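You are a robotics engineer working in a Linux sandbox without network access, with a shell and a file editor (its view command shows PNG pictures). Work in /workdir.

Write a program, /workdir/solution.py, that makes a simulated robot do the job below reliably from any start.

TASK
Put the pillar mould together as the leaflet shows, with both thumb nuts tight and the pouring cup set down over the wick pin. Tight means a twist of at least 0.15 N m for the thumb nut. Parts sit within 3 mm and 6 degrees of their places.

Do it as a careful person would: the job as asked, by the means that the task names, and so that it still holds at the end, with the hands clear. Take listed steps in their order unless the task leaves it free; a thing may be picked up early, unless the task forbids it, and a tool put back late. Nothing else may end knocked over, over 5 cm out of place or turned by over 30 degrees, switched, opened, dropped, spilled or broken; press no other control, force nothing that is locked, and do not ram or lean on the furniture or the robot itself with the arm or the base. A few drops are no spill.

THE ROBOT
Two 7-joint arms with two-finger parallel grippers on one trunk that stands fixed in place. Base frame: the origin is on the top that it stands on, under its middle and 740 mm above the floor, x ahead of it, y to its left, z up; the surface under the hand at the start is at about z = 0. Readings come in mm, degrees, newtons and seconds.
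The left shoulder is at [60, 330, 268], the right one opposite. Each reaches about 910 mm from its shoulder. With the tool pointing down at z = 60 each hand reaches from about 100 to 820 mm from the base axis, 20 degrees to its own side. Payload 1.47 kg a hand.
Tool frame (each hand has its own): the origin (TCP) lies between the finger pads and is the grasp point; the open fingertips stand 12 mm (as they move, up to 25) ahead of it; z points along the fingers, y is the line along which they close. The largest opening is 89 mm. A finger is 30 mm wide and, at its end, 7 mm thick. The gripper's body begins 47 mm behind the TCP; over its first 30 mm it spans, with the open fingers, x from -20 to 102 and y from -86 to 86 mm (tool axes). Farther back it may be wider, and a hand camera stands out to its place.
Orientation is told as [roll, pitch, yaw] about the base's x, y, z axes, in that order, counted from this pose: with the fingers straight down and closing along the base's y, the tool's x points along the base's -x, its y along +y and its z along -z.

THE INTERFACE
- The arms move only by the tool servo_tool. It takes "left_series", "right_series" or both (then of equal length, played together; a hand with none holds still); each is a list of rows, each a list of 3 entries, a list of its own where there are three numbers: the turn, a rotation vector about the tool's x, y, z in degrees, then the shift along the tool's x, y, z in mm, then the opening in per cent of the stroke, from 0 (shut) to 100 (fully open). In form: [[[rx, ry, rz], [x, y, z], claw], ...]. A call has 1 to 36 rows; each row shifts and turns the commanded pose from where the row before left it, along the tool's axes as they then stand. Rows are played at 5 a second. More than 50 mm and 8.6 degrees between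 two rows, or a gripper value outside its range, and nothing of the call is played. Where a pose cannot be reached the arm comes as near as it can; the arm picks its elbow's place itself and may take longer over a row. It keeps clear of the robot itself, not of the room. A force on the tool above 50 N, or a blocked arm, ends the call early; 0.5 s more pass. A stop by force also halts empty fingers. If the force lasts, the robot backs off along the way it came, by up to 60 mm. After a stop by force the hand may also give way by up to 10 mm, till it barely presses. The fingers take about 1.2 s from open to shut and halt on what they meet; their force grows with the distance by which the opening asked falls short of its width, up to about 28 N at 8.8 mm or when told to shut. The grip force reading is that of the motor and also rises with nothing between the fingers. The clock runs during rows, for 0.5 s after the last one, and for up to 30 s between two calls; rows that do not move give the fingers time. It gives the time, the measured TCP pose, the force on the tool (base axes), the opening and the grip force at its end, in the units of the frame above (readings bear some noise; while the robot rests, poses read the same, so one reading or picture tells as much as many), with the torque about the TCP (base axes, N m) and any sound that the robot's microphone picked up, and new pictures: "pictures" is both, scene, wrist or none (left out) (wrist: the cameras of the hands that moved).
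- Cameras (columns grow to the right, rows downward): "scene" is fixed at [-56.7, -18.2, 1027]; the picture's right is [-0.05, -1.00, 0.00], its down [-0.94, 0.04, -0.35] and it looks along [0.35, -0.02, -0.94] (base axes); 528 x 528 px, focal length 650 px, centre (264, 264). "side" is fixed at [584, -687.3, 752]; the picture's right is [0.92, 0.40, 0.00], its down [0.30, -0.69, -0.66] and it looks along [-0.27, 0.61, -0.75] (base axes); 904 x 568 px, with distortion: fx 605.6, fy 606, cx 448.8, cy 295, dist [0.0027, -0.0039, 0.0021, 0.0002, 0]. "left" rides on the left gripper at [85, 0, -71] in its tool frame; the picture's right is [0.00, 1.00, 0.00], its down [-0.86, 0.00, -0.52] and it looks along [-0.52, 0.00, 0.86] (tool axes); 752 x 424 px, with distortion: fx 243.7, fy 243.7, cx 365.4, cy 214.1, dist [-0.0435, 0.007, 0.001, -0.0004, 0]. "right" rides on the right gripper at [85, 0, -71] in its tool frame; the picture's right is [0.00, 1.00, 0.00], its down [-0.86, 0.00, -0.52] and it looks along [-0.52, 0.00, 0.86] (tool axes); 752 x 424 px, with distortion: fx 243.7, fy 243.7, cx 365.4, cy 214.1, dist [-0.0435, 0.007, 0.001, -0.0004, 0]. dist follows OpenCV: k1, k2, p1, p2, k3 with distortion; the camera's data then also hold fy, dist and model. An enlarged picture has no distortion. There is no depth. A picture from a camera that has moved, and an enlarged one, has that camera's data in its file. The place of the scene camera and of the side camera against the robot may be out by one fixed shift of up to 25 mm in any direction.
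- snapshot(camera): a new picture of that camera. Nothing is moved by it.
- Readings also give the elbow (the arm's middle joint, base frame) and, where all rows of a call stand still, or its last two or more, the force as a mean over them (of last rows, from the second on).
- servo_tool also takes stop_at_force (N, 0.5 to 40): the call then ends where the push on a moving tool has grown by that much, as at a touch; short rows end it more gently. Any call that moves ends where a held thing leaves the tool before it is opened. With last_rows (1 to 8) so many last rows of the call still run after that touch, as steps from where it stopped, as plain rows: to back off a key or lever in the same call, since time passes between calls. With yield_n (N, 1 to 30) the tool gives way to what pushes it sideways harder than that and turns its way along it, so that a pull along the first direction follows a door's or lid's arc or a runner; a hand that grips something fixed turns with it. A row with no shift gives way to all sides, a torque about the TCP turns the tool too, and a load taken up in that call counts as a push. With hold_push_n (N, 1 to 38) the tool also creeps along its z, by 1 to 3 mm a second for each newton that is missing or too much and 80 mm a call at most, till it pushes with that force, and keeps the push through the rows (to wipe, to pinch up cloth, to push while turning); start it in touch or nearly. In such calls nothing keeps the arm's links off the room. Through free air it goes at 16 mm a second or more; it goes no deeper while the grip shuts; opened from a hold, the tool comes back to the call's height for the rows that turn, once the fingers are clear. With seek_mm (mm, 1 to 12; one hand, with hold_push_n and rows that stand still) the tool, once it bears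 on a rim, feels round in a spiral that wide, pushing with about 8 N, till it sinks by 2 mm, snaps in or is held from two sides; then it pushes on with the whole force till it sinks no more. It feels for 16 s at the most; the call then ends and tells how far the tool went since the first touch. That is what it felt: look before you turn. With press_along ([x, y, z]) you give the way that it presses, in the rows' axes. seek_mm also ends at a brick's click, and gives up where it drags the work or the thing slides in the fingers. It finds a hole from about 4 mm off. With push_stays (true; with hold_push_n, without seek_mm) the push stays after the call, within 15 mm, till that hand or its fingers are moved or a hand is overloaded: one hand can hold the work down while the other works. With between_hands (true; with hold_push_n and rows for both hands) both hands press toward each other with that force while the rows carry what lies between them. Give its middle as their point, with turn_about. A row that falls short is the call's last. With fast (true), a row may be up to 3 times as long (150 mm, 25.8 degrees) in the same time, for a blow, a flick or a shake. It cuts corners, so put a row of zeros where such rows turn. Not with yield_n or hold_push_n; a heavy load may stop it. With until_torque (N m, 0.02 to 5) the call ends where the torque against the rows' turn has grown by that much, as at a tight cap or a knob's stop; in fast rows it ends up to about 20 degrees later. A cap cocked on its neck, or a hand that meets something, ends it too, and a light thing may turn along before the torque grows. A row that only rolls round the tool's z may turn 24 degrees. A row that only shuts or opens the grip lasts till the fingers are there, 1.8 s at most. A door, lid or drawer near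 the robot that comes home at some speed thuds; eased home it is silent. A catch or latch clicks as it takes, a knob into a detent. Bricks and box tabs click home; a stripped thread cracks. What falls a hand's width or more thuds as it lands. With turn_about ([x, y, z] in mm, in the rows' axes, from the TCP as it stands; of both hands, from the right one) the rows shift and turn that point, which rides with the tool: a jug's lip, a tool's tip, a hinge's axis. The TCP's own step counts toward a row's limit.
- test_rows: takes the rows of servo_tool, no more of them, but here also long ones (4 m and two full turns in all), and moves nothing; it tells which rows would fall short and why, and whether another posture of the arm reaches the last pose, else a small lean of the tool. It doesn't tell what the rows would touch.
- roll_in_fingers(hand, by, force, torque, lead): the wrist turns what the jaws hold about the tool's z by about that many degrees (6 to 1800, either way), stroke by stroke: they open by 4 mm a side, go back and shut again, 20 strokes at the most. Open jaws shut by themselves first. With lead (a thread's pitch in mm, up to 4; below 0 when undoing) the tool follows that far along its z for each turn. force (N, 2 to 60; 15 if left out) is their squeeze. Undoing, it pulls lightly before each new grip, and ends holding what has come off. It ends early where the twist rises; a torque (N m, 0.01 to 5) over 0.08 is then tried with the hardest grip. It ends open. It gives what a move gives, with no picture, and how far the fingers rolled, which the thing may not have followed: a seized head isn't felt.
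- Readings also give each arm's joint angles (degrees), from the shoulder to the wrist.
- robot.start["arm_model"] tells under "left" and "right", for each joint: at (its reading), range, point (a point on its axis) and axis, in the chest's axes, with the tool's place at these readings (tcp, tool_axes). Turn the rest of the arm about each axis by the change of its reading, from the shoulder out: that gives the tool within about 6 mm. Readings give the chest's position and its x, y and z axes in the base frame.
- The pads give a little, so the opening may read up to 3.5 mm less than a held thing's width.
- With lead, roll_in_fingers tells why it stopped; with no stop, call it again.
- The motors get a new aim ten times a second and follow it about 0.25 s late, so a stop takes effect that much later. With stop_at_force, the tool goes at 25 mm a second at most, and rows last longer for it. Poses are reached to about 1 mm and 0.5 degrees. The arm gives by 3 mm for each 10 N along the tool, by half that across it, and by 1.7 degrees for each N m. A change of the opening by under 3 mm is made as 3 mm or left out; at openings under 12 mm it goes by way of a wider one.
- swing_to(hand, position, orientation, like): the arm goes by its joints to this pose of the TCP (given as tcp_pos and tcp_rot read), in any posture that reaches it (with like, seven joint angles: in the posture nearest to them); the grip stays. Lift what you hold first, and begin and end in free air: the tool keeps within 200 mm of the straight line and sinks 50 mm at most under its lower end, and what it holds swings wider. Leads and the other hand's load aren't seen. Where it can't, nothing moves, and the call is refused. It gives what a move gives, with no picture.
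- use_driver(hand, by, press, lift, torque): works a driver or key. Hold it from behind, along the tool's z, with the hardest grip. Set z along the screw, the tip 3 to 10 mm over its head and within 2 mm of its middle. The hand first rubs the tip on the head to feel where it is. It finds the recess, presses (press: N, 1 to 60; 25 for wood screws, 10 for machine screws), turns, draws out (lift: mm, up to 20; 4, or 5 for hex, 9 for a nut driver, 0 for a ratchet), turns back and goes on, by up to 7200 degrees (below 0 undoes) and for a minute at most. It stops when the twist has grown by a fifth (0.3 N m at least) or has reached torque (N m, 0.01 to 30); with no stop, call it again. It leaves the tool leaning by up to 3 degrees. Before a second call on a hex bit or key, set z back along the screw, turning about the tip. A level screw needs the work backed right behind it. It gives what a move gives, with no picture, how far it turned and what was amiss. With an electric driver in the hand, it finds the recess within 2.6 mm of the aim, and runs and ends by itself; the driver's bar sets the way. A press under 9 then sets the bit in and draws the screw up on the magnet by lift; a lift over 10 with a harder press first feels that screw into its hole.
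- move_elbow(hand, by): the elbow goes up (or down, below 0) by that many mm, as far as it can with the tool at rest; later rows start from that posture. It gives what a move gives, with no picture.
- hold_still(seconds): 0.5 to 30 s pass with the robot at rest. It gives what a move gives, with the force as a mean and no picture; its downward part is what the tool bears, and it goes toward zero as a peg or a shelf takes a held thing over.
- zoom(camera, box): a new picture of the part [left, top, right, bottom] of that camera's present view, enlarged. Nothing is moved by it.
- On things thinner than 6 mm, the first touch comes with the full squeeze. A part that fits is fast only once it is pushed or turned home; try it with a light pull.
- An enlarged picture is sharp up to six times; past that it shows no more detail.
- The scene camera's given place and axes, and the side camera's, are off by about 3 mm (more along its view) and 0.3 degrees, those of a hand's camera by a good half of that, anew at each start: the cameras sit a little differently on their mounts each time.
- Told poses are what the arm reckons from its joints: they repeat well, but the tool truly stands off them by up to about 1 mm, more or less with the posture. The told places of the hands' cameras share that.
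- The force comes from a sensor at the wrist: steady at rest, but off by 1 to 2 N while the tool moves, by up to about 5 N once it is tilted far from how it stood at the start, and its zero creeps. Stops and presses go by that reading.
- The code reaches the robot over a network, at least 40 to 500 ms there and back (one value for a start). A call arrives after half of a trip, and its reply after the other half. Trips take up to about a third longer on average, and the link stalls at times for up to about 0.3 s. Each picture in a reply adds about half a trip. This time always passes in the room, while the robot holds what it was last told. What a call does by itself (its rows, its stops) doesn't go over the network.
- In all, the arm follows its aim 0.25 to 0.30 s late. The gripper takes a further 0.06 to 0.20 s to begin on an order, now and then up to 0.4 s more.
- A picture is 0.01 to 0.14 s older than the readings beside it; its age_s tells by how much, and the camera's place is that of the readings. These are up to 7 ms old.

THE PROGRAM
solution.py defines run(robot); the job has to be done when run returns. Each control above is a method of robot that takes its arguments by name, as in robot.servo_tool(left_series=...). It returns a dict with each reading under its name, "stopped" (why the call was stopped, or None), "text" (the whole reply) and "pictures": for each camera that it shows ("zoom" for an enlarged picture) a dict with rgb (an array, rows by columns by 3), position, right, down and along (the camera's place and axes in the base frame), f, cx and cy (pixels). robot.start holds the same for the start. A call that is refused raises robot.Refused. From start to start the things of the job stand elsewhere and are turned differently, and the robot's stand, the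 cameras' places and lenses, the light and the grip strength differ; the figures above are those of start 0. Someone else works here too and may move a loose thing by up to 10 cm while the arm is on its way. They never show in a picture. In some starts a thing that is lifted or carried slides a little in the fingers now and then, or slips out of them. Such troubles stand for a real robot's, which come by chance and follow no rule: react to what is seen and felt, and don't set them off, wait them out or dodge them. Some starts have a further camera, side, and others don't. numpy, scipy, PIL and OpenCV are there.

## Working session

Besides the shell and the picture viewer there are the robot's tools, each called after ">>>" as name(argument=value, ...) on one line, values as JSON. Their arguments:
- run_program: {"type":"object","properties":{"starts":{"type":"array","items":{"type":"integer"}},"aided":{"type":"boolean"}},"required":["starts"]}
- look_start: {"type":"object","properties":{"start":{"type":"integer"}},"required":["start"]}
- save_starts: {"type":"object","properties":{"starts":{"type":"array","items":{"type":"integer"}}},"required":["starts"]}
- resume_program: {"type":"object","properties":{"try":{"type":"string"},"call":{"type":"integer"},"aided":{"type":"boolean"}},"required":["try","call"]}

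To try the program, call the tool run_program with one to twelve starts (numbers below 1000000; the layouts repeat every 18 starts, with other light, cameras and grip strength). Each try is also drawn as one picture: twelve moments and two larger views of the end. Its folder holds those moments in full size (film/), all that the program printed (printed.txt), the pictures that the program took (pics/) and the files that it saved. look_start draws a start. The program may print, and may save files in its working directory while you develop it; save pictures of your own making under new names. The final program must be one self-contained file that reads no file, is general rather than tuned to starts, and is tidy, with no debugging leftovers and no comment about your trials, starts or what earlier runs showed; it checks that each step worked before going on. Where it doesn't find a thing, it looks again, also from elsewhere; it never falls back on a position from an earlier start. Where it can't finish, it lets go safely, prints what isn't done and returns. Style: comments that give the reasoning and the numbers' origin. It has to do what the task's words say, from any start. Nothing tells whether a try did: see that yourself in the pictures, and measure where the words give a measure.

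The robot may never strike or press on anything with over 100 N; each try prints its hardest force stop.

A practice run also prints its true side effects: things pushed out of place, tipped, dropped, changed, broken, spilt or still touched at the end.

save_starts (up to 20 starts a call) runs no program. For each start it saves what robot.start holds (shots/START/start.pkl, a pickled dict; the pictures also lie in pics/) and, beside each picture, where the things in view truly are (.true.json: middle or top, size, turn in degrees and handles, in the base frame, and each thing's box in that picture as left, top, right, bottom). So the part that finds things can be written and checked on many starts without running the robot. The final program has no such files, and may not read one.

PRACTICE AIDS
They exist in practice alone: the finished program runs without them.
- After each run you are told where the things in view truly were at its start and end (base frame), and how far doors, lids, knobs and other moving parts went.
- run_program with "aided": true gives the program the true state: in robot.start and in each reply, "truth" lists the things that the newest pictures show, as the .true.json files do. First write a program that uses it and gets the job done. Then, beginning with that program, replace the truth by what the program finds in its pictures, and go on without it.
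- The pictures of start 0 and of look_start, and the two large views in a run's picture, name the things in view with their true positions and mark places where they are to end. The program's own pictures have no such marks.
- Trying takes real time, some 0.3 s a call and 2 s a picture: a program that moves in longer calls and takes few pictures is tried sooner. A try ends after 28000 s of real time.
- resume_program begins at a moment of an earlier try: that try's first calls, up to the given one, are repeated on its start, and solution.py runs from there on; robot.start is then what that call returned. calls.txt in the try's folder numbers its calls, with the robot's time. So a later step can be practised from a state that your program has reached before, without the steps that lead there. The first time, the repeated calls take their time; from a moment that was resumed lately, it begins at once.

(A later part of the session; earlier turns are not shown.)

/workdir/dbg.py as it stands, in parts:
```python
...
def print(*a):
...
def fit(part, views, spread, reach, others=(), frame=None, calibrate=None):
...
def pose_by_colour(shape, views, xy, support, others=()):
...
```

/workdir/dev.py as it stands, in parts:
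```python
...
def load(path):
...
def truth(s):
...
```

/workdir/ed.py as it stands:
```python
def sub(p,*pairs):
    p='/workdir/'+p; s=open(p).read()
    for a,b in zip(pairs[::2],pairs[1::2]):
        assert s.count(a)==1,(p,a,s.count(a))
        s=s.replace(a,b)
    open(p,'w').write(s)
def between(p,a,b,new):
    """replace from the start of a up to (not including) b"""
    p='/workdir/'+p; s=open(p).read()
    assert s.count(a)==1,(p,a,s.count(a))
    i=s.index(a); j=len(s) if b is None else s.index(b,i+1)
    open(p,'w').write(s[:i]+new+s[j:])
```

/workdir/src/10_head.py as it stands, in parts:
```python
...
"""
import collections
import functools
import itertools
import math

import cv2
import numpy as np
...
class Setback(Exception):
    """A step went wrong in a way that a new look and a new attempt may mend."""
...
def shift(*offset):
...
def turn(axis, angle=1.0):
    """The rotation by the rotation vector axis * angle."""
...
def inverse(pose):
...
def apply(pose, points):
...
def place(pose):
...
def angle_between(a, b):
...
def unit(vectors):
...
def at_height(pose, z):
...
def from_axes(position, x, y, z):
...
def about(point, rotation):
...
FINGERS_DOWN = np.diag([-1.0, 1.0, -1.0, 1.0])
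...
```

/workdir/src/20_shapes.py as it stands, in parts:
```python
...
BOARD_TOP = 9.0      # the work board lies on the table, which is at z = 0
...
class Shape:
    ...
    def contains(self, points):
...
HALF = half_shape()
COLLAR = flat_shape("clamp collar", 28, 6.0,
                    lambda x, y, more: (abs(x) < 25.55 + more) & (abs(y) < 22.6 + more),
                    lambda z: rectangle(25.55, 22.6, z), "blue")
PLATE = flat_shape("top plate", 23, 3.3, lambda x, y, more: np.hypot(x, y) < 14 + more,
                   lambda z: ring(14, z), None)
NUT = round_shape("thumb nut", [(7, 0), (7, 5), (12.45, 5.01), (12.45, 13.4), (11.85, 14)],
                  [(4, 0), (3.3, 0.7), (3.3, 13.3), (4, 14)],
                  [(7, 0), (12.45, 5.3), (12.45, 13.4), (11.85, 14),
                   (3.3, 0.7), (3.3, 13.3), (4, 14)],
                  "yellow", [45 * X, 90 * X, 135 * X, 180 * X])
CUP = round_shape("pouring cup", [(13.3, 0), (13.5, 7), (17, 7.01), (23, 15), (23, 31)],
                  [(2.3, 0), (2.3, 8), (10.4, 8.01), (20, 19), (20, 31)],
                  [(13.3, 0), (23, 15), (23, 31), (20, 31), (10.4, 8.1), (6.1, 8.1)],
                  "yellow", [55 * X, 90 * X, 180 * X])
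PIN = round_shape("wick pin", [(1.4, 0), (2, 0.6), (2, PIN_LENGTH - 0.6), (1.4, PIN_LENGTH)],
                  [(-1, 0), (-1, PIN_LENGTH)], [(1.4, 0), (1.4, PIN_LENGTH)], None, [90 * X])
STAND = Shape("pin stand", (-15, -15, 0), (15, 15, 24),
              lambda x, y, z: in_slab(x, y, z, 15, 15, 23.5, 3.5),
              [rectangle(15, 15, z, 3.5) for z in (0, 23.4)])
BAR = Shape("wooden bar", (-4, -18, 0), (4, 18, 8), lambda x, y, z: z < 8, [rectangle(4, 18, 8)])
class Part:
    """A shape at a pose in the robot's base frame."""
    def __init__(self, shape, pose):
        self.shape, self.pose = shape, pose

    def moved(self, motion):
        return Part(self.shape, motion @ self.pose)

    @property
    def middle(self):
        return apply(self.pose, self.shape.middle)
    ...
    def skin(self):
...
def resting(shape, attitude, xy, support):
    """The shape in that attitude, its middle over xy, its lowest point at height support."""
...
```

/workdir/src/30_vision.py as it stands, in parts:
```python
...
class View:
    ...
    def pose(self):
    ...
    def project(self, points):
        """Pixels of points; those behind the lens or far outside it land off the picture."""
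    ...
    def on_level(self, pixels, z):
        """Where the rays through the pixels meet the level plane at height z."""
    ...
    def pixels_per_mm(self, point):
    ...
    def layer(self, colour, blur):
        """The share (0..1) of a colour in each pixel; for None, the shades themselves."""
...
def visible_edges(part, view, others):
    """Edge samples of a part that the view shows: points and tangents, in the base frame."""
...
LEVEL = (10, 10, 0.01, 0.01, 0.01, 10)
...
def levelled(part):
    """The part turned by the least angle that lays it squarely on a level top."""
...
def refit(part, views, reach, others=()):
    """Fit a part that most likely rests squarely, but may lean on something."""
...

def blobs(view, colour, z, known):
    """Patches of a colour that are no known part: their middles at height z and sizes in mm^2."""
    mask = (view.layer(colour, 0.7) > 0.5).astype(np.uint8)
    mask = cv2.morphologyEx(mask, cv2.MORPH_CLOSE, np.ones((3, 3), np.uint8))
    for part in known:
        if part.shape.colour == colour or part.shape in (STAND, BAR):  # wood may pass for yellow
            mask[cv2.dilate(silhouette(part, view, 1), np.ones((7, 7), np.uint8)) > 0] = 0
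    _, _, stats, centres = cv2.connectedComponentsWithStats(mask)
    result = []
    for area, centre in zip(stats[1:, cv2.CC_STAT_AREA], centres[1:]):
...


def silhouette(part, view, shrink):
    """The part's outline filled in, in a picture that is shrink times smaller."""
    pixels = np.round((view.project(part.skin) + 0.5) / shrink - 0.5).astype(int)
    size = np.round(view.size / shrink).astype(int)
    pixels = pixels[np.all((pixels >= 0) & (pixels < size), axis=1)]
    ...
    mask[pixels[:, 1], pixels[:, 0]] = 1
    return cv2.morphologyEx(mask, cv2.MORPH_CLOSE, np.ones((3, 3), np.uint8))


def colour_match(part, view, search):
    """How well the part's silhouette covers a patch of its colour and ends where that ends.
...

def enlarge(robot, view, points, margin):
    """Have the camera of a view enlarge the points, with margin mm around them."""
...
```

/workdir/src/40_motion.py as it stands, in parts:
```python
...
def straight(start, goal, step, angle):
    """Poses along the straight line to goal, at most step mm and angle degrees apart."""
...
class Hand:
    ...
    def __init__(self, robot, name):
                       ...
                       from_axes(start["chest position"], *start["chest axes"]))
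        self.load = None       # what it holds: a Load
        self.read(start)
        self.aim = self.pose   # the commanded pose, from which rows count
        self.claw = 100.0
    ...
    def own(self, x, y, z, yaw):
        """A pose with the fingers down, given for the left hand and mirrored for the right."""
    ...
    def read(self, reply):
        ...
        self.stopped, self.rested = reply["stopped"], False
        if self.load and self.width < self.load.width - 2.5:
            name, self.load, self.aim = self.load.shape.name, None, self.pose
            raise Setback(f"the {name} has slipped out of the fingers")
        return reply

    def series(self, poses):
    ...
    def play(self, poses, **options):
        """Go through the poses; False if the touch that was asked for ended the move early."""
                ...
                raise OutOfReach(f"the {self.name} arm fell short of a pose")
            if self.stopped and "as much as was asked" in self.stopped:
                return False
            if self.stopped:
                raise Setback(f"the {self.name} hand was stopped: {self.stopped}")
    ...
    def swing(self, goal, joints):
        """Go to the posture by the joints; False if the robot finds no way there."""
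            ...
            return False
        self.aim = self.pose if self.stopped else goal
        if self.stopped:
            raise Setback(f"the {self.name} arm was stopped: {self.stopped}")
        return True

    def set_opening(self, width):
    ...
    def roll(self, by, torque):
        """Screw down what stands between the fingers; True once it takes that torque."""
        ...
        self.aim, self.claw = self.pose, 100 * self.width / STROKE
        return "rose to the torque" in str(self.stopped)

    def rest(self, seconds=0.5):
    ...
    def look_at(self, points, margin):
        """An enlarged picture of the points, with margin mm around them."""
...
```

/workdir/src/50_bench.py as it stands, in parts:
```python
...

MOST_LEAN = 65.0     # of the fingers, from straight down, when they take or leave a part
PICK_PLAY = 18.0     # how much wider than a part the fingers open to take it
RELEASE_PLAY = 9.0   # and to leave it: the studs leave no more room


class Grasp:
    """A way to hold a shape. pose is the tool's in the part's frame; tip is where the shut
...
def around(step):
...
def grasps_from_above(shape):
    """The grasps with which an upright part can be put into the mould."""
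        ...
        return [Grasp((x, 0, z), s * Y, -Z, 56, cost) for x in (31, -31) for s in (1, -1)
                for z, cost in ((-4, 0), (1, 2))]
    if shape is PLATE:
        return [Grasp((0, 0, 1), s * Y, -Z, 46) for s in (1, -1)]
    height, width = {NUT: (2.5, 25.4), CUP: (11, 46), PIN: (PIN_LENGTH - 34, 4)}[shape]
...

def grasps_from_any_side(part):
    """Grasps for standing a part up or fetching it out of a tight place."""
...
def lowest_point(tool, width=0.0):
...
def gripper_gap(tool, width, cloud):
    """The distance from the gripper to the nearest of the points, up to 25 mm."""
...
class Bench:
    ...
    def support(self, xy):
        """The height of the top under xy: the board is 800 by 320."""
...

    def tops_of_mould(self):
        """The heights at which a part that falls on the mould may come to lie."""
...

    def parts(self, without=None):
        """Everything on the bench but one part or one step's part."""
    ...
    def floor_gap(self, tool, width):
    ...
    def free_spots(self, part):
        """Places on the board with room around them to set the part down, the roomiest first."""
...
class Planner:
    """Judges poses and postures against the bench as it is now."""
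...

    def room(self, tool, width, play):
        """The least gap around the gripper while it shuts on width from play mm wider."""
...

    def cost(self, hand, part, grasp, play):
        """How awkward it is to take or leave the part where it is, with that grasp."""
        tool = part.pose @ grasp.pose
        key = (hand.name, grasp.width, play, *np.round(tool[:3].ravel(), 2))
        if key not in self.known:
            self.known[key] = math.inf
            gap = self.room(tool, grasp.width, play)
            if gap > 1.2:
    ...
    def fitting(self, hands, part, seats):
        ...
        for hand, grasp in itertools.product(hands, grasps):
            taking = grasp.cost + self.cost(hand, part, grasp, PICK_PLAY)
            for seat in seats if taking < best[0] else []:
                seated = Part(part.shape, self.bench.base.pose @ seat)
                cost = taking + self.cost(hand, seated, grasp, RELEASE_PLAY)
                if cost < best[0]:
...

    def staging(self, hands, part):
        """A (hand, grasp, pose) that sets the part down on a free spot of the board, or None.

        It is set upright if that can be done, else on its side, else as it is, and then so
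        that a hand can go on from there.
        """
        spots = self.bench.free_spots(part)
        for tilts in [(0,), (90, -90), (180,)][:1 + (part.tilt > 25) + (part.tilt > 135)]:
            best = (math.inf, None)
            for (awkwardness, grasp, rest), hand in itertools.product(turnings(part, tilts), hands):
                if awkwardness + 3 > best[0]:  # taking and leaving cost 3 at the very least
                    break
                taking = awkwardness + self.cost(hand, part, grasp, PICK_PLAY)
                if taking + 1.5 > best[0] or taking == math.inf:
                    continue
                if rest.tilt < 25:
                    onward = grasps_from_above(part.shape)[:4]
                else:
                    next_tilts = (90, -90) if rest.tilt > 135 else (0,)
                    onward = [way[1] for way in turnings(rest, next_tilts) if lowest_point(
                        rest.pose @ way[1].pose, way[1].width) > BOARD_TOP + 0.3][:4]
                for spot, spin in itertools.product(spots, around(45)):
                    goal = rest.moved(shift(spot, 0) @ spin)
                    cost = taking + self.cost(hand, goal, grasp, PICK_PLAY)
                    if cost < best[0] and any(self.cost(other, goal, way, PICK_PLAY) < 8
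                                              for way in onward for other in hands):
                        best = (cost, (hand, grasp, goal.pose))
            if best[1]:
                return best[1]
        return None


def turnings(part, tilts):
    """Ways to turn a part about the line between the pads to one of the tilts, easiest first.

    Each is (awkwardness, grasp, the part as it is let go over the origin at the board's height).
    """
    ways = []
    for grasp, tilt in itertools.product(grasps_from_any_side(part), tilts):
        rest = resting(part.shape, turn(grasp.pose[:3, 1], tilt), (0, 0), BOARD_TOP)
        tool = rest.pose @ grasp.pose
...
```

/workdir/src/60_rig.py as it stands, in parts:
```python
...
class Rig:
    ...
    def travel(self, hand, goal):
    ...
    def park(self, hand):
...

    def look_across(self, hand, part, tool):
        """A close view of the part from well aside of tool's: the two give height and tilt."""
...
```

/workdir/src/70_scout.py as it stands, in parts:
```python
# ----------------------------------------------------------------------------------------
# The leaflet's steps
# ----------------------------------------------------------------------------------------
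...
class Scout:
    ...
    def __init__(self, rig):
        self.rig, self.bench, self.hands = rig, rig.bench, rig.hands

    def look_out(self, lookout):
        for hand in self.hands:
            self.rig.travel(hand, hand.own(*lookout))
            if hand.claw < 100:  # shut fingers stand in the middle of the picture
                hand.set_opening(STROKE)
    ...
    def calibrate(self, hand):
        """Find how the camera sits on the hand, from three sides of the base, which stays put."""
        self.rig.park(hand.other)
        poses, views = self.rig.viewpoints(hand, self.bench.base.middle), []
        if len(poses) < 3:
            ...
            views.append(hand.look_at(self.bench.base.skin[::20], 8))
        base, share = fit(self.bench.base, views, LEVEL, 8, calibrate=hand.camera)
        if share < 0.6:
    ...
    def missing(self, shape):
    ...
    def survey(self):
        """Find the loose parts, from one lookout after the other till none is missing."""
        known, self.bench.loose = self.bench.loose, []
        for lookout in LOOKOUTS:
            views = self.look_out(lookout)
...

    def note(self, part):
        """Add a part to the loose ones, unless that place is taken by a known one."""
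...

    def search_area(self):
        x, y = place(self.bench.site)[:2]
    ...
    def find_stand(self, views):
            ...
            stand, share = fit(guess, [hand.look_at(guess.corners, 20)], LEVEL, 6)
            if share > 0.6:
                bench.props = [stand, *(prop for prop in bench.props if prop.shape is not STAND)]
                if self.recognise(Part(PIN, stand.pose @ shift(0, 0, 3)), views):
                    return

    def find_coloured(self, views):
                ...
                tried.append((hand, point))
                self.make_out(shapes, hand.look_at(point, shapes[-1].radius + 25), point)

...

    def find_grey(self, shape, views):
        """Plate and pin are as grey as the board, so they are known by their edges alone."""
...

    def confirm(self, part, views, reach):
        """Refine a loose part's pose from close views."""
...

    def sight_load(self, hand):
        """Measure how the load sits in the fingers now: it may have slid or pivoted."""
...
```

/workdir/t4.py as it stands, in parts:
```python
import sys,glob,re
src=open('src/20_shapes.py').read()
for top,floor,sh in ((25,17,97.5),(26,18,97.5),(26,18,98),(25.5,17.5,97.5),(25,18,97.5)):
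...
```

```bash
cd /workdir && for s in 15_3 15_5 15_6 15_7 14_4; do echo "== $s"; ./L $s . 150 | awk '/pin_lean/{f=1} f' | grep -E "pin_lean|TOUCH|inspect<fit|sight_load" | cut -c1-150; done; for s in 3 5 6 7 2 8 9 10; do echo -n "$s: "; ./L 15_$s "sight_load<insert" | awk '{print $4}' | uniq -c | tr '\n' ' '; echo; done
```

```text
== 15_3
   fit104 pin_lean<insert wick pin (363.00,79.98,74.50) yaw -90.30 tilt 0.60 share 0.55 moved (0.0,0.0,-0.0) (-0.4,-0.4,-0.0)
   fit105 sight_load<insert pouring cup (363.77,79.59,161.12) yaw -90.36 tilt 0.34 share 0.98 moved (0.0,0.0,-0.0) (-0.1,-0.0,0.0)
#405 t912 feel<insert L (364.0,79.0,169.5) (-0.7,-0.1,-90.3) F(0.5,1.2,0.7) Tz0.02 w45.7 stop=4 TOUCH
   fit107 sight_load<insert pouring cup (363.25,79.99,161.23) yaw -90.36 tilt 0.32 share 0.97 moved (0.0,-0.0,-0.0) (0.0,-0.0,-0.0)
#414 t920 feel<insert L (363.3,77.7,146.6) (-0.8,-0.1,-90.3) F(0.3,2.0,1.2) Tz0.02 w45.7 stop=4 TOUCH
   fit109 sight_load<insert pouring cup (362.62,77.84,161.44) yaw -90.36 tilt 0.20 share 0.97 moved (0.0,0.0,-0.0) (-0.0,0.0,0.0)
#423 t930 feel<insert L (363.4,80.4,140.8) (-0.9,0.0,-90.3) F(0.6,1.1,1.6) Tz0.01 w45.7 stop=4 TOUCH
   fit112 inspect<fit_part pouring cup (363.34,81.05,123.44) yaw -90.30 tilt 0.12 share 0.98 moved (0.2,1.2,-0.1) (0.1,-0.0,0.0)
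== 15_5
   fit167 pin_lean<insert wick pin (363.07,79.56,74.51) yaw -90.52 tilt 0.13 share 0.90 moved (-0.0,0.0,0.0) (-0.1,0.0,0.0)
   fit168 sight_load<insert pouring cup (363.48,79.51,161.25) yaw -30.47 tilt 0.06 share 0.99 moved (0.1,-0.0,-0.1) (0.1,0.0,0.0)
#433 t971 feel<insert L (362.7,78.9,140.8) (1.1,0.1,-90.5) F(1.1,0.0,0.4) Tz0.0 w45.6 stop=4 TOUCH
   fit171 inspect<fit_part pouring cup (363.04,78.70,123.21) yaw -30.55 tilt 0.10 share 0.96 moved (0.2,-0.7,-0.3) (-0.0,0.1,0.0)
== 15_6
   fit122 pin_lean<insert wick pin (362.70,-119.87,74.50) yaw -90.16 tilt 0.16 share 1.00 moved (-0.0,-0.0,0.0) (-0.1,0.1,0.0)
   fit123 sight_load<insert pouring cup (362.81,-119.74,161.81) yaw -0.15 tilt 0.15 share 0.97 moved (0.0,0.0,-0.0) (-0.1,0.0,0.0)
#462 t922 feel<insert L (362.4,-119.2,141.7) (-1.1,-0.1,89.9) F(1.2,-0.5,0.4) Tz0.0 w45.1 stop=4 TOUCH
   fit126 inspect<fit_part pouring cup (362.51,-119.96,123.51) yaw -0.17 tilt 0.13 share 0.99 moved (-0.1,0.2,0.0) (-0.1,0.0,-0.0)
== 15_7
   fit117 pin_lean<insert wick pin (363.97,-70.95,74.49) yaw -90.45 tilt 1.28 share 0.82 moved (-0.0,-0.0,-0.0) (1.0,0.8,0.0)
   fit118 sight_load<insert pouring cup (363.24,-69.48,161.22) yaw -0.37 tilt 0.01 share 0.99 moved (-0.0,-0.0,0.0) (0.1,0.0,-0.0)
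#431 t860 feel<insert L (366.0,-72.5,169.9) (1.0,0.1,89.7) F(-0.3,-0.3,0.7) Tz-0.01 w44.4 stop=4 TOUCH
   fit120 sight_load<insert pouring cup (365.35,-72.29,161.34) yaw -0.37 tilt 0.06 share 0.97 moved (-0.0,-0.0,-0.0) (-0.0,0.0,0.0)
#440 t869 feel<insert L (364.4,-70.1,146.4) (1.1,0.1,89.2) F(-1.2,-0.5,-0.1) Tz0.0 w44.4 stop=4 TOUCH
   fit122 sight_load<insert pouring cup (363.81,-69.58,161.64) yaw -0.90 tilt 0.09 share 0.99 moved (0.0,0.0,0.0) (-0.0,-0.0,0.0)
#449 t877 feel<insert L (364.3,-73.1,151.1) (0.8,-0.3,89.7) F(-0.5,-0.6,-0.7) Tz0.0 w44.4 stop=4 TOUCH
   fit124 sight_load<insert pouring cup (363.80,-72.84,162.03) yaw -0.39 tilt 0.44 share 0.96 moved (-0.0,-0.0,0.0) (0.0,-0.0,-0.0)
#458 t886 feel<insert L (362.6,-69.9,141.2) (1.0,0.2,89.6) F(1.5,-3.0,-0.7) Tz0.0 w44.4 stop=4 TOUCH
   fit127 inspect<fit_part pouring cup (362.35,-70.05,123.39) yaw -0.45 tilt 0.14 share 0.99 moved (-0.6,-0.1,-0.1) (-0.1,-0.0,-0.0)
== 14_4
   fit115 pin_lean<insert wick pin (363.92,80.30,74.49) yaw -90.30 tilt 0.85 share 0.63 moved (0.0,-0.0,-0.0) (0.3,0.8,0.0)
   fit116 sight_load<insert pouring cup (363.25,80.67,161.37) yaw -60.17 tilt 0.20 share 0.98 moved (-0.0,0.0,-0.0) (0.0,-0.0,-0.0)
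#458 t1008 feel<insert L (362.6,80.7,141.6) (0.3,0.1,-90.2) F(-0.2,0.8,0.7) Tz-0.01 w44.8 stop=4 TOUCH
   fit119 inspect<fit_part pouring cup (362.77,80.37,123.55) yaw -60.26 tilt 0.25 share 0.97 moved (-0.1,0.3,0.0) (0.2,0.1,0.0)
3:       2 pin       5 half       2 collar       3 plate       4 nut       4 cup 
5:       2 pin       4 half       2 collar      52 plate       4 nut       2 cup 
6:       2 pin       4 half       2 collar       3 plate       4 nut       2 cup 
7:       2 pin       5 half       2 collar       2 plate       4 nut       5 cup 
2:       2 pin       4 half       2 collar       2 plate       6 nut 
8:       2 pin       5 half 
9:       2 pin       6 half       2 collar 
10:       2 pin       4 half 
```

```bash
cd /workdir && cat > t1.py <<'E'
from vt import *
ims=[]
for r,n in (('15_3',104),('15_7',117),('15_5',167)):
    a,b,views,others,f=Fits(r).get(n); v=views[0]
    im=overlay(v,[b],others); px=v.project(b.pose[:3,3]+125*b.axis).astype(int)
    ims.append(im[max(px[1]-50,0):px[1]+70,px[0]-70:px[0]+70])
tile(ims,cols=3,h=330)
E
python3 t1.py
```

```text
(no output)
```

View /workdir/v/f.png

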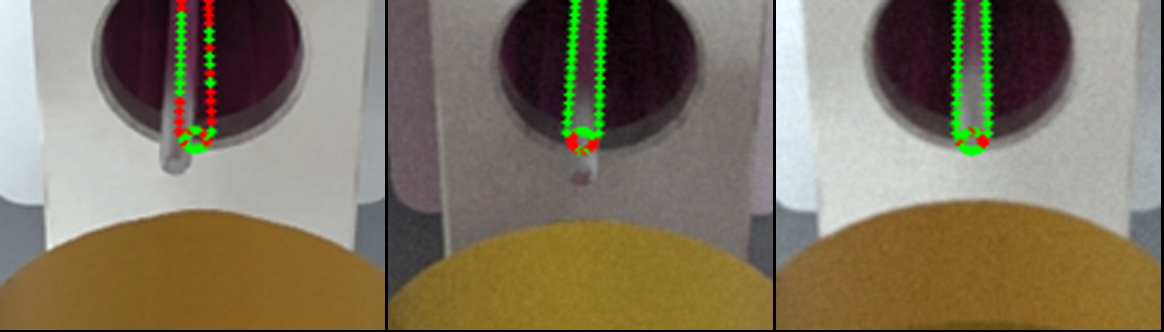

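```bash
cd /workdir && cp -r src src_015 && cat > e.py <<'E'
from ed import *
# ---------------- vision: general search
sub('src/30_vision.py','''def enlarge(robot, view, points, margin):''','''def straight_edges(view, known, scale):
    """The straight edges of a picture that no known part accounts for, as pairs of pixels."""
    claimed = np.zeros(view.size[::-1], np.uint8)
    for part in known:
        points, tangents = visible_edges(part, view, [p for p in known if p is not part])
        strokes = view.project(np.stack([points - 1.5 * tangents, points + 1.5 * tangents], 1))
        cv2.polylines(claimed, strokes.round().astype(np.int32), False, 1, round(2.5 * scale))
    shades = np.clip(30 * view.layer(None, 0.7).mean(2) - 150, 0, 255).astype(np.uint8)
    lines = cv2.createLineSegmentDetector().detect(shades)[0]
    lines = np.zeros((0, 2, 2)) if lines is None else lines.reshape(-1, 2, 2)
    along = np.linspace(lines[:, 0], lines[:, 1], 9, axis=1).clip(0, view.size - 1).astype(int)
    return lines[claimed[along[..., 1], along[..., 0]].mean(1) < 0.7]


class Signs:
    """What several views show of a part that is not known yet: its colour, or else new edges."""

    FAR, HIDDEN = 6.0, 3.0  # mm: the most that a miss counts, and where a known part is in view

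    def __init__(self, colour, views, known, centre):
        self.views, self.lines, self.distances = views, [], []
        for view in views:
            scale = view.pixels_per_mm(centre)
            shown = np.zeros(view.size[::-1], np.uint8)
            if colour:
                shown[:] = new_colour(view, colour, known)
            else:
                self.lines.append(straight_edges(view, known, scale))
                cv2.polylines(shown, self.lines[-1].round().astype(np.int32), False, 1)
            limit = np.pad(np.full(shown[1:-1, 1:-1].shape, self.FAR), 1,
                           constant_values=self.HIDDEN)
            for part in known:
                limit[silhouette(part, view, 1) > 0] = self.HIDDEN
            self.distances.append(np.minimum(
                cv2.distanceTransform(1 - shown, cv2.DIST_L2, 3) / scale, limit))

    def miss(self, points):
        """How far points are from any sign, on average over the views."""
        total = 0
        for view, distance in zip(self.views, self.distances):
            pixels = view.project(points).clip(0, view.size - 1).round().astype(int)
            total = total + distance[pixels[..., 1], pixels[..., 0]]
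        return total / len(self.views)

    def lines_in_space(self, centre):
        """The ends of the long edges: each end is tried at all heights along its line of sight."""
        found = []
        for view, lines in zip(self.views, self.lines):
            lengths = np.linalg.norm(lines[:, 0] - lines[:, 1], axis=1) / view.pixels_per_mm(centre)
            for line in lines[np.argsort(-lengths)][:min(25, (lengths > 15).sum())]:
                ends = np.array([view.on_level(line, z) for z in np.arange(0, 160, 2.5)])
                starts, stops = np.broadcast_arrays(ends[:, None, 0], ends[None, :, 1])
                tried = np.linspace(starts, stops, 8, axis=2).reshape(-1, 8, 3)
                miss = self.miss(tried).mean(1) + abs(tried[:, 0, 2] - tried[:, -1, 2]) / 200
                found.append((miss.min(), tried[miss.argmin(), [0, -1]]))
        return np.reshape([ends for miss, ends in found if miss < 1.8], (-1, 2, 3))


def search(shape, views, known, centre, radius):
    """Likely poses of a part that may lie any way at all within radius of centre.

    Random poses are hung on points that have the part's colour in all views, or laid along
    new straight edges. The best of them are then shaken, less and less, toward the signs.
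    """
    random, count = np.random.default_rng(0), 20000
    signs = Signs(shape.colour, views, known, centre)
    samples = shape.edges[:, :3] if shape is PLATE else shape.skin
    if shape.colour:
        points = random.uniform((-radius, -radius, 0), (radius, radius, 150), (400000, 3))
        points[:, :2] += centre[:2]
        anchors = random.choice(points[np.argsort(signs.miss(points))[:100]], count)
        ways, hooks = random.normal(size=(count, 3)), samples
    else:
        lines = signs.lines_in_space(centre)
        if not len(lines):
            return []
        lines = random.choice(lines, count)
        anchors, ways = lines.mean(1), lines[:, 1] - lines[:, 0]
        hooks = samples if shape is PIN else samples[abs(shape.edges[:, 3]) > 0.999]
    across = unit(np.cross(ways, random.normal(size=(count, 3))))
    turns = np.stack([unit(ways), across, np.cross(unit(ways), across)], 2)
    turns = np.roll(turns, -1 * (shape is PIN), axis=2)  # the pin's length is along its z
    middles = anchors + np.einsum("nij,nj->ni", turns, shape.middle - random.choice(hooks, count))
    samples = random.choice(samples, 70) - shape.middle

    def misfit(middles, turns):
        return signs.miss(middles[..., None, :] + samples @ turns.swapaxes(-1, -2)).mean(-1)

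    best = np.argsort(misfit(middles, turns))[:200]
    for size in np.geomspace(6, 0.6, 14):
        steps = size * random.normal(size=(2, 12, len(best), 3))
        steps[:, 0] = 0
        shaken = Rotation.from_rotvec(steps[1].reshape(-1, 3) / shape.radius).as_matrix()
        middles, turns = middles[best] + steps[0], shaken.reshape(12, -1, 3, 3) @ turns[best]
        misfits = misfit(middles, turns)
        best = (misfits.argmin(0), np.arange(misfits.shape[1]))
    guesses = []
    for index in np.argsort(misfits[best]):
        guess = Part(shape, from_axes(middles[best][index], *turns[best][index].T)
                     @ shift(-shape.middle))
        # Poses that the part's symmetry makes the same count once.
        if all(cKDTree(other.skin).query(guess.skin[::7])[0].mean() > 2 for other in guesses):
            guesses.append(guess)
        if len(guesses) == 8:
            break
    return guesses


def enlarge(robot, view, points, margin):''',
'''def blobs(view, colour, z, known):
    """Patches of a colour that are no known part: their middles at height z and sizes in mm^2."""
    mask = (view.layer(colour, 0.7) > 0.5).astype(np.uint8)
    mask = cv2.morphologyEx(mask, cv2.MORPH_CLOSE, np.ones((3, 3), np.uint8))
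    for part in known:
        if part.shape.colour == colour or part.shape in (STAND, BAR):  # wood may pass for yellow
            mask[cv2.dilate(silhouette(part, view, 1), np.ones((7, 7), np.uint8)) > 0] = 0
    _, _, stats, centres = cv2.connectedComponentsWithStats(mask)
''','''def new_colour(view, colour, known):
    """The pixels of a colour that no known part accounts for."""
    mask = (view.layer(colour, 0.7) > 0.5).astype(np.uint8)
    mask = cv2.morphologyEx(mask, cv2.MORPH_CLOSE, np.ones((3, 3), np.uint8))
    for part in known:
        wooden = part.shape in (STAND, BAR)  # wood may pass for yellow
        if part.shape.colour == colour or wooden and colour == "yellow":
            mask[cv2.dilate(silhouette(part, view, 1), np.ones((7, 7), np.uint8)) > 0] = 0
    return mask


def blobs(view, colour, z, known):
    """Patches of a colour that are no known part: their middles at height z and sizes in mm^2."""
    _, _, stats, centres = cv2.connectedComponentsWithStats(new_colour(view, colour, known))
''',
'''    pixels = np.round((view.project(part.skin) + 0.5) / shrink - 0.5).astype(int)
''','''    gap = 2 * round(1.2 * view.pixels_per_mm(part.middle) / shrink) + 1  # between skin points
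    pixels = np.round((view.project(part.skin) + 0.5) / shrink - 0.5).astype(int)
''',
'''    return cv2.morphologyEx(mask, cv2.MORPH_CLOSE, np.ones((3, 3), np.uint8))


def colour_match''','''    return cv2.morphologyEx(mask, cv2.MORPH_CLOSE, np.ones((max(gap, 3),) * 2, np.uint8))


def colour_match''',
'''        steps = size * random.normal(size=(2, 12, len(best), 3))''','''        steps = size * random.normal(size=(2, 12, 200, 3))''',
'''        best = (misfits.argmin(0), np.arange(misfits.shape[1]))''','''        best = (misfits.argmin(0), np.arange(200))''')
# ---------------- motion: slips
sub('src/40_motion.py','''        if self.load and self.width < self.load.width - 2.5:
            name, self.load, self.aim = self.load.shape.name, None, self.pose
            raise Setback(f"the {name} has slipped out of the fingers")
        return reply
''','''        if self.load and (self.width < self.load.width - 2.5 or self.told_of_loss()):
            load, self.load, self.aim = self.load, None, self.pose
            self.lost_at = place(self.pose)
            self.set_opening(load.width + 9)  # or the fingers may shut on a stud or the wick pin
            raise Setback(f"the {load.shape.name} has slipped out of the fingers")
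        return reply

    def told_of_loss(self):
        """The robot's own word of a loss may come a call after the fingers have shown it."""
        return "left the tool" in str(self.stopped)
''',
'''        self.load = None       # what it holds: a Load
''','''        self.load = None       # what it holds: a Load
        self.lost_at = None    # where it was when it last lost a load
''',
'''            if self.stopped and "as much as was asked" in self.stopped:
                return False
''','''            if self.told_of_loss():
                return self.play(straight(self.aim, poses[-1], 5, 3), **options)
            if self.stopped and "as much as was asked" in self.stopped:
                return False
''',
'''        self.aim = self.pose if self.stopped else goal
        if self.stopped:
''','''        self.aim = self.pose if self.stopped else goal
        if self.told_of_loss():
            return self.swing(goal, joints)
        if self.stopped:
''',
'''        return "rose to the torque" in str(self.stopped)
''','''        slipping = re.search(r"strokes slip, at about ([\\d.]+)", str(self.stopped))
        return ("rose to the torque" in str(self.stopped)
                or bool(slipping) and float(slipping[1]) > 0.85 * torque)
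''')
sub('src/10_head.py','import math\n','import math\nimport re\n')
# ---------------- rig
sub('src/60_rig.py','''    def look_across(self''','''    def look_round(self, hand, points, margin):
        """Close views of the points from three sides, as far as the hand gets there."""
        self.park(hand.other)
        poses, views = self.viewpoints(hand, np.mean(points, axis=0)), []
        for index in sorted({int(share * len(poses)) for share in (0.15, 0.5, 0.85) if poses}):
            with contextlib.suppress(OutOfReach):
                self.travel(hand, poses[index])
                views.append(hand.look_at(points, margin))
        return views

    def look_across(self''')
sub('src/10_head.py','import collections\n','import collections\nimport contextlib\n')
E
python3 e.py; python3 - <<'E'
import sys; sys.path.insert(0,'/workdir')
import dev
for t in dev.truth(4)[:4]: print(t)
E
```

```text
{'name': 'wick pin', 'centre': [413.0, 230.0, 75.0], 'size': [4.0, 4.0, 125.0], 'yaw': -90.0, 'tilt': 0, 'foot_top_z': [12.0, 137.0], 'box': [461, 406, 466, 443]}
{'name': 'mould half', 'centre': [239.0, -8.0, 49.0], 'size': [56.0, 22.0, 80.0], 'yaw': 100.0, 'tilt': 0, 'foot_top_z': [9.0, 89.0], 'box': [470, 222, 506, 283]}
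{'name': 'mould half', 'centre': [159.0, 262.0, 11.0], 'size': [56.0, 22.0, 80.0], 'yaw': 56.0, 'tilt': 90, 'foot_top_z': [0.0, 22.0]}
{'name': 'clamp collar', 'centre': [298.0, -140.0, 21.0], 'size': [136.0, 56.0, 8.0], 'yaw': -90.0, 'tilt': 0, 'foot_top_z': [17.0, 25.0], 'box': [383, 186, 448, 256]}
```

```bash
cd /workdir && sed -i 's/self.set_opening(load.width + 9)  # or the fingers may shut on a stud or the wick pin/# Left to themselves, the fingers might shut on a stud or the wick pin.\n            self.set_opening(load.grasp.width + RELEASE_PLAY)/' src/40_motion.py && cat > t1.py <<'E'
from t5 import *
job=world(2); b=job.bench; b.loose=[]
a,p,views,others,f=Fits('15_2').get(164); print(desc(p), p.skin[:,2].min()); b.loose=[p]
gs=grasps_from_any_side(p); print(len(gs))
P=Planner(b,p)
W=turnings(p,(0,)); print(len(W))
for aw,g,rest in W[:12]:
    tool=p.pose@g.pose
    print(round(aw,1),[gdesc(h,tool) for h in job.hands[1:]],'floor',round(b.floor_gap(tool,g.width),1),'room',round(P.room(tool,g.width,18),1),[P.cost(h,p,g,18) for h in job.hands])
E
python3 t1.py
```

```text
pouring cup mid [364.93 271.9   27.66] yaw -59.77 tilt 56.72 axis [-0.72 -0.42  0.55] 8.483042505534991
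36
18
1.0 ['l at [357. 267.  39.] lean 27 x30'] floor 3.0 room 0.0 [inf, inf]
1.0 ['l at [357. 267.  39.] lean 27 x-150'] floor 3.0 room 0.0 [inf, inf]
1.2 ['l at [355. 266.  38.] lean 42 x30'] floor 1.8 room 0.0 [inf, inf]
1.2 ['l at [355. 266.  38.] lean 42 x-150'] floor 1.8 room 0.0 [inf, inf]
1.4 ['l at [359. 268.  40.] lean 12 x-150'] floor 5.5 room 0.0 [inf, inf]
1.4 ['l at [359. 268.  40.] lean 12 x30'] floor 5.5 room 0.0 [inf, inf]
2.0 ['l at [354. 266.  45.] lean 27 x30'] floor 8.3 room 0.0 [inf, inf]
2.0 ['l at [354. 266.  45.] lean 27 x-150'] floor 8.3 room 0.0 [inf, inf]
2.0 ['l at [354. 265.  36.] lean 57 x30'] floor 2.0 room 0.0 [inf, inf]
2.0 ['l at [354. 265.  36.] lean 57 x-150'] floor -23.9 room 0.0 [inf, inf]
2.2 ['l at [352. 264.  42.] lean 42 x30'] floor 6.3 room 0.0 [inf, inf]
2.2 ['l at [352. 264.  42.] lean 42 x-150'] floor 6.3 room 0.0 [inf, inf]
```

```bash
cd /workdir && cat > e.py <<'E'
from ed import *
B='src/50_bench.py'
sub(B,'''MOST_LEAN = 65.0     # of the fingers, from straight down, when they take or leave a part
PICK_PLAY = 18.0     # how much wider than a part the fingers open to take it
RELEASE_PLAY = 9.0   # and to leave it: the studs leave no more room
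''','''MOST_LEAN = 65.0  # of the fingers, from straight down, when they take or leave a part
PLAY = 10.0       # how much wider than a part the fingers open: the studs leave no more room
''')
between(B,'def grasps_from_any_side(part):','''# ----------------------------------------------------------------------------------------
# What stands''','''def holds(part):
    """Where the pads may close on a part: the point, the closing direction, the width and
    how far the fingertips may go past the point, the firmest hold first."""
    shape = part.shape
    if shape is HALF:
        return [(*hold, (16, 9, 4, -1)) for hold in [((0, 11, 62), X, 50), ((0, 11, 20), X, 56),
                                                     ((17, 11, 60), Y, 22), ((-17, 11, 60), Y, 22)]]
    if not shape.is_round:  # by its long sides, or by its faces if it stands on edge
        side = shape.high[1]
        return [hold for x in (0, 30, -30, 55, -55) for hold in [
            ((x, 0, 4), Y, 2 * side, (3, 0.5)),
            ((x, side - 8, 4), Z, 8, (8,)), ((x, 8 - side, 4), Z, 8, (8,))]]
    level = unit(np.cross(part.pose[2, :3], Z)) if 5 < part.tilt < 175 else X
    if shape is PIN:
        return [((0, 0, z), level, 4, (15, 5, 1.2)) for z in (107, 90, 70, 35)]
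    height, width, depths = {NUT: (9.5, 25.4, (7, 4, 1.5)), CUP: (22, 46, (14, 8, 3))}[shape]
    return [((0, 0, height), spin[:3, :3] @ level, width, depths) for spin in around(30)[:6]] + [
        (shape.middle, Z, shape.high[2], depths)]


def grasps_from_any_side(part):
    """Grasps for standing a part up or fetching it out of a tight place."""
    grasps = []
    for point, closing, width, depths in holds(part):
        slant = abs(part.pose[2, :3] @ closing)
        for angle, s in itertools.product(range(0, 360, 15), (1, -1)):
            approach = turn(closing, angle)[:3, :3] @ (X if abs(closing[2]) > 0.5 else Z)
            lean = angle_between(part.pose[:3, :3] @ approach, -Z)
            grasps += [Grasp(point + depth * approach, s * closing, approach, width,
                             cost=rank + slant + (lean / 40) ** 2)
                       for rank, depth in enumerate(depths) if lean < MOST_LEAN]
    skin = part.shape.skin[::3]
    return [grasp for grasp in grasps if gripper_gap(grasp.pose, grasp.width + 2, skin) > 0]


''')
sub(B,'''        return [Grasp((0, 0, 1), s * Y, -Z, 46) for s in (1, -1)]''',
'''        return [Grasp((0, 0, z), s * Y, -Z, 46, cost) for s in (1, -1)
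                for z, cost in ((1, 0), (3.5, 5))]''',
'''                for z, cost in ((-4, 0), (1, 2))]''','''                for z, cost in ((-4, 0), (1, 2), (3.5, 7))]''')
between(B,'    def room(self, tool, width, play):','    def cost(','''    def room(self, tool, width):
        """The least gap around the gripper while it shuts on that width."""
        openings = (width, width + PLAY)
        if min(self.bench.floor_gap(tool, opening) for opening in openings) < 0.3:
            return 0.0
        return min(gripper_gap(tool, opening, self.cloud) for opening in openings)

''')
sub(B,'def cost(self, hand, part, grasp, play):','def cost(self, hand, part, grasp):',
'key = (hand.name, grasp.width, play, ','key = (hand.name, grasp.width, ',
'self.room(tool, grasp.width, play)','self.room(tool, grasp.width)',
'taking = grasp.cost + self.cost(hand, part, grasp, PICK_PLAY)','taking = grasp.cost + self.cost(hand, part, grasp)',
'self.cost(hand, seated, grasp, RELEASE_PLAY)','self.cost(hand, seated, grasp)')
between(B,'    def staging(self',None,'''    def staging(self, hands, part):
        """A (hand, grasp, part as it is let go) that brings it to a free spot, or None.

        It is set upright if that can be done, else on its side, else on its head, so that
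        a hand can go on from there. Failing all that, it is set down as it hangs.
        """
        spots, grasps = self.bench.free_spots(part), grasps_from_any_side(part)
        if part.shape in (COLLAR, PLATE):
            aims = [(0,)]
        elif part.shape is PIN:
            aims = [(90, -90)]
        else:
            aims = [(0,), (90, -90), (180,)][:1 + (part.tilt > 25) + (part.tilt > 135)]
        for tilts in [*aims, None]:
            best = (math.inf, None)
            for (awkwardness, grasp, rest), hand in itertools.product(
                    turnings(part.shape, grasps, tilts), hands):
                if awkwardness + 3 > best[0]:  # taking and leaving cost 3 at the very least
                    break
                taking = awkwardness + self.cost(hand, part, grasp)
                if taking + 1.5 > best[0] or taking == math.inf:
                    continue
                onward = onward_grasps(settled(rest))
                for spot, spin in itertools.product(spots, around(45)):
                    goal = rest.moved(shift(spot, 0) @ spin)
                    cost = taking + self.cost(hand, goal, grasp)
                    if cost < best[0] and (tilts is None or any(
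                            self.cost(other, settled(goal), way) < 8
                            for way in onward for other in hands)):
                        best = (cost, (hand, grasp, goal))
            if best[1]:
                return best[1]
        return None


def turnings(shape, grasps, tilts):
    """Ways to set a part down with the grasps, the easiest first.

    It is turned about the line between the pads to one of the tilts, or for None so that the
    fingers point down. Each way is (awkwardness, grasp, the part let go over the origin).
    """
    ways = []
    for grasp in grasps:
        if tilts is None:
            attitudes = [FINGERS_DOWN @ inverse(grasp.pose)]
        elif abs(grasp.pose[2, 1]) > 0.5 and not shape.is_round:
            # Held by its faces, it is let go at a slant, from which it falls flat.
            attitudes = [turn(grasp.pose[:3, 0], slant) for slant in (32, -32, 42, -42)]
        else:
            attitudes = [turn(grasp.pose[:3, 1], tilt) for tilt in tilts]
        for attitude in attitudes:
            lean = angle_between((attitude @ grasp.pose)[:3, 2], -Z)
            if lean < MOST_LEAN:
                rest = resting(shape, attitude, (0, 0), BOARD_TOP)
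                # A fingertip may meet the board first; the part then drops the last bit.
                drop = max(0, BOARD_TOP + 0.5 - min(lowest_point(rest.pose @ grasp.pose, opening)
                                                    for opening in grasp.width + np.r_[0, PLAY]))
                if drop < 3.5:
                    ways.append((grasp.cost + (lean / 40) ** 2 + drop / 2, grasp,
                                 rest.moved(shift(0, 0, drop))))
    return sorted(ways, key=lambda way: way[0])


def settled(part):
    """How a part that is let go on the board comes to lie."""
    return resting(part.shape, levelled(part).pose, part.middle, BOARD_TOP)


def onward_grasps(part):
    """A few grasps that would bring a part on the board nearer to being fitted."""
    if part.tilt < 25:
        grasps = grasps_from_above(part.shape)
    else:
        tilts = (90, -90) if part.tilt > 135 or part.shape is PIN else (0,)
        grasps = [way[1] for way in turnings(part.shape, grasps_from_any_side(part), tilts)]
    return [grasp for grasp in grasps
            if lowest_point(part.pose @ grasp.pose, grasp.width) > BOARD_TOP + 0.3][:4]
''')
between(B,'    def tops_of_mould(self):','    def parts(self','')
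sub('src/40_motion.py','RELEASE_PLAY','PLAY')

S='src/70_scout.py'
sub(S,'''        for hand in self.hands:
            self.rig.travel(hand, hand.own(*lookout))
''','''        # A hand that has reached across to the other's side has to make way first.
        for hand in sorted(self.hands, key=lambda hand: hand.side * hand.pose[1, 3]):
            self.rig.travel(hand, hand.own(*lookout))
''')
between(S,'''        self.rig.park(hand.other)
        poses, views = self.rig.viewpoints''','        base, share = fit(self.bench.base, views, LEVEL, 8, calibrate','''        views = self.rig.look_round(hand, self.bench.base.skin[::20], 8)
        if len(views) < 3:
            raise Setback(f"the {hand.name} hand does not get round the mould base")
''')
between(S,'    def note(self, part):','    def search_area','''    def fits_in(self, part):
        """Whether there is room for the part there, above the table and beside the known ones."""
        bench = self.bench
        return part.middle[2] > bench.support(part.middle) - 2 and not any(
            other.shape.contains(apply(inverse(other.pose), part.skin)).mean() > 0.3
            or other.shape is part.shape and math.dist(other.middle, part.middle) < 10
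            for other in bench.parts())

    def note(self, part):
        """Add a part to the loose ones, unless that place is taken by a known one."""
        bench = self.bench
        if not self.missing(part.shape) or not self.fits_in(part):
            return
        if part.shape in (PIN, COLLAR, PLATE) and part.tilt > 90:  # both ways up are alike
            part = turned_over(part)
        bench.loose.append(part)
        if part.shape in (COLLAR, PLATE) and not bench.fitted:  # these are laid out on two bars
            for x in (42, -42):
                bar = Part(BAR, at_height(levelled(part).pose @ shift(x, 0, 0), BOARD_TOP))
                if all(math.dist(bar.middle, prop.middle) > 10 for prop in bench.props):
                    bench.props.append(bar)

    def glimpse(self, part):
        """Note a part that one picture suggests, unless a closer look has disproved that before."""
        if not any(other.shape is part.shape and math.dist(other.middle, part.middle) < 15
                   for other in self.disproved):
            self.note(part)

''')
sub(S,'''        self.rig, self.bench, self.hands = rig, rig.bench, rig.hands
''','''        self.rig, self.bench, self.hands = rig, rig.bench, rig.hands
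        self.disproved = []  # parts as they were wrongly thought to lie
        self.patches = []    # (colour, place) of what the last survey could not make out
''','''        known, self.bench.loose = self.bench.loose, []
''','''        known, self.bench.loose, self.patches = self.bench.loose, [], []
''','''                if share > 0.6:
                    self.note(part)

    def confirm''','''                if share > 0.6:
                    self.glimpse(part)

    def confirm''')
between(S,'                self.make_out(shapes, hand','    def find_grey','''                view = hand.look_at(point, shapes[-1].radius + 25)
                part, score = max((pose_by_colour(shape, [view], point[:2], bench.support,
                                                  bench.parts()) for shape in shapes),
                                  key=lambda result: result[1])
                if score > 0.62:
                    self.glimpse(part)
                else:
                    self.patches.append((shapes[0].colour, point))

''')
between(S,'    def confirm(self','    def sight_load','''    def examine(self, shape, spot, radius, guesses=()):
        """Look all round a spot for a part that may lie any way at all; True if it is found."""
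        bench, views = self.bench, []
        spot = np.r_[spot[:2], 40]
        for hand in sorted(self.hands, key=lambda hand: -hand.side * spot[1]):
            if len(views) < 2:
                views += self.rig.look_round(hand, [spot], radius)
        if len(views) < 2:
            return False
        known = bench.parts()
        results = [refit(guess, views, 4, known) for guess in
                   [*guesses, *search(shape, views, known, spot, radius)] if self.fits_in(guess)]
        part, share = max(results, key=lambda result: result[1], default=(None, 0))
        if share > 0.55:
            self.note(part)
        return len(bench.parts()) > len(known)

    def hunt(self, shape):
        """Search closely where a part was lost, where its colour shows, and then everywhere."""
        bench, searched = self.bench, []
        spots = [hand.lost_at for hand in self.hands if hand.lost_at is not None]
        spots += [point for colour, point in self.patches if colour == shape.colour]
        spots += [apply(bench.site, (x, y, 0))
                  for y in (0, -170) for x in (0, 180, -180, 360, -360)]
        for spot in spots:
            if all(math.dist(spot[:2], other[:2]) > 50 for other in searched):
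                searched.append(spot)
                if self.examine(shape, spot, 125):
                    return

    def confirm(self, part, views, reach):
        """Refine a loose part's pose from close views. If they leave doubt, the part is looked
        for anew from all round, and False returned."""
        bench = self.bench
        found, share = refit(part, views, reach, bench.parts(without=part))
        if share > (0.5 if part.examined or part.shape is PIN else 0.72):
            part.pose = found.pose
            return True
        bench.loose.remove(part)
        if not self.examine(part.shape, part.middle, part.shape.radius + 50, [found]):
            self.disproved.append(part)
            raise Setback(f"the {part.shape.name} is not where it was")
        return False

''')
sub(S,'''        if share > 0.55:
            self.note(part)
''','''        if share > 0.55:
            part.examined = True
            self.note(part)
''','''            part = turned_over(part)
''','''            part.turn_over()
''')
sub('src/20_shapes.py','''        self.shape, self.pose = shape, pose

''','''        self.shape, self.pose = shape, pose
        self.examined = False  # whether it has been looked at from all round

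    def turn_over(self):
        self.pose = self.pose @ about(self.shape.middle, turn(X, 180))

''')
E
python3 e.py
```

```text
(no output)
```

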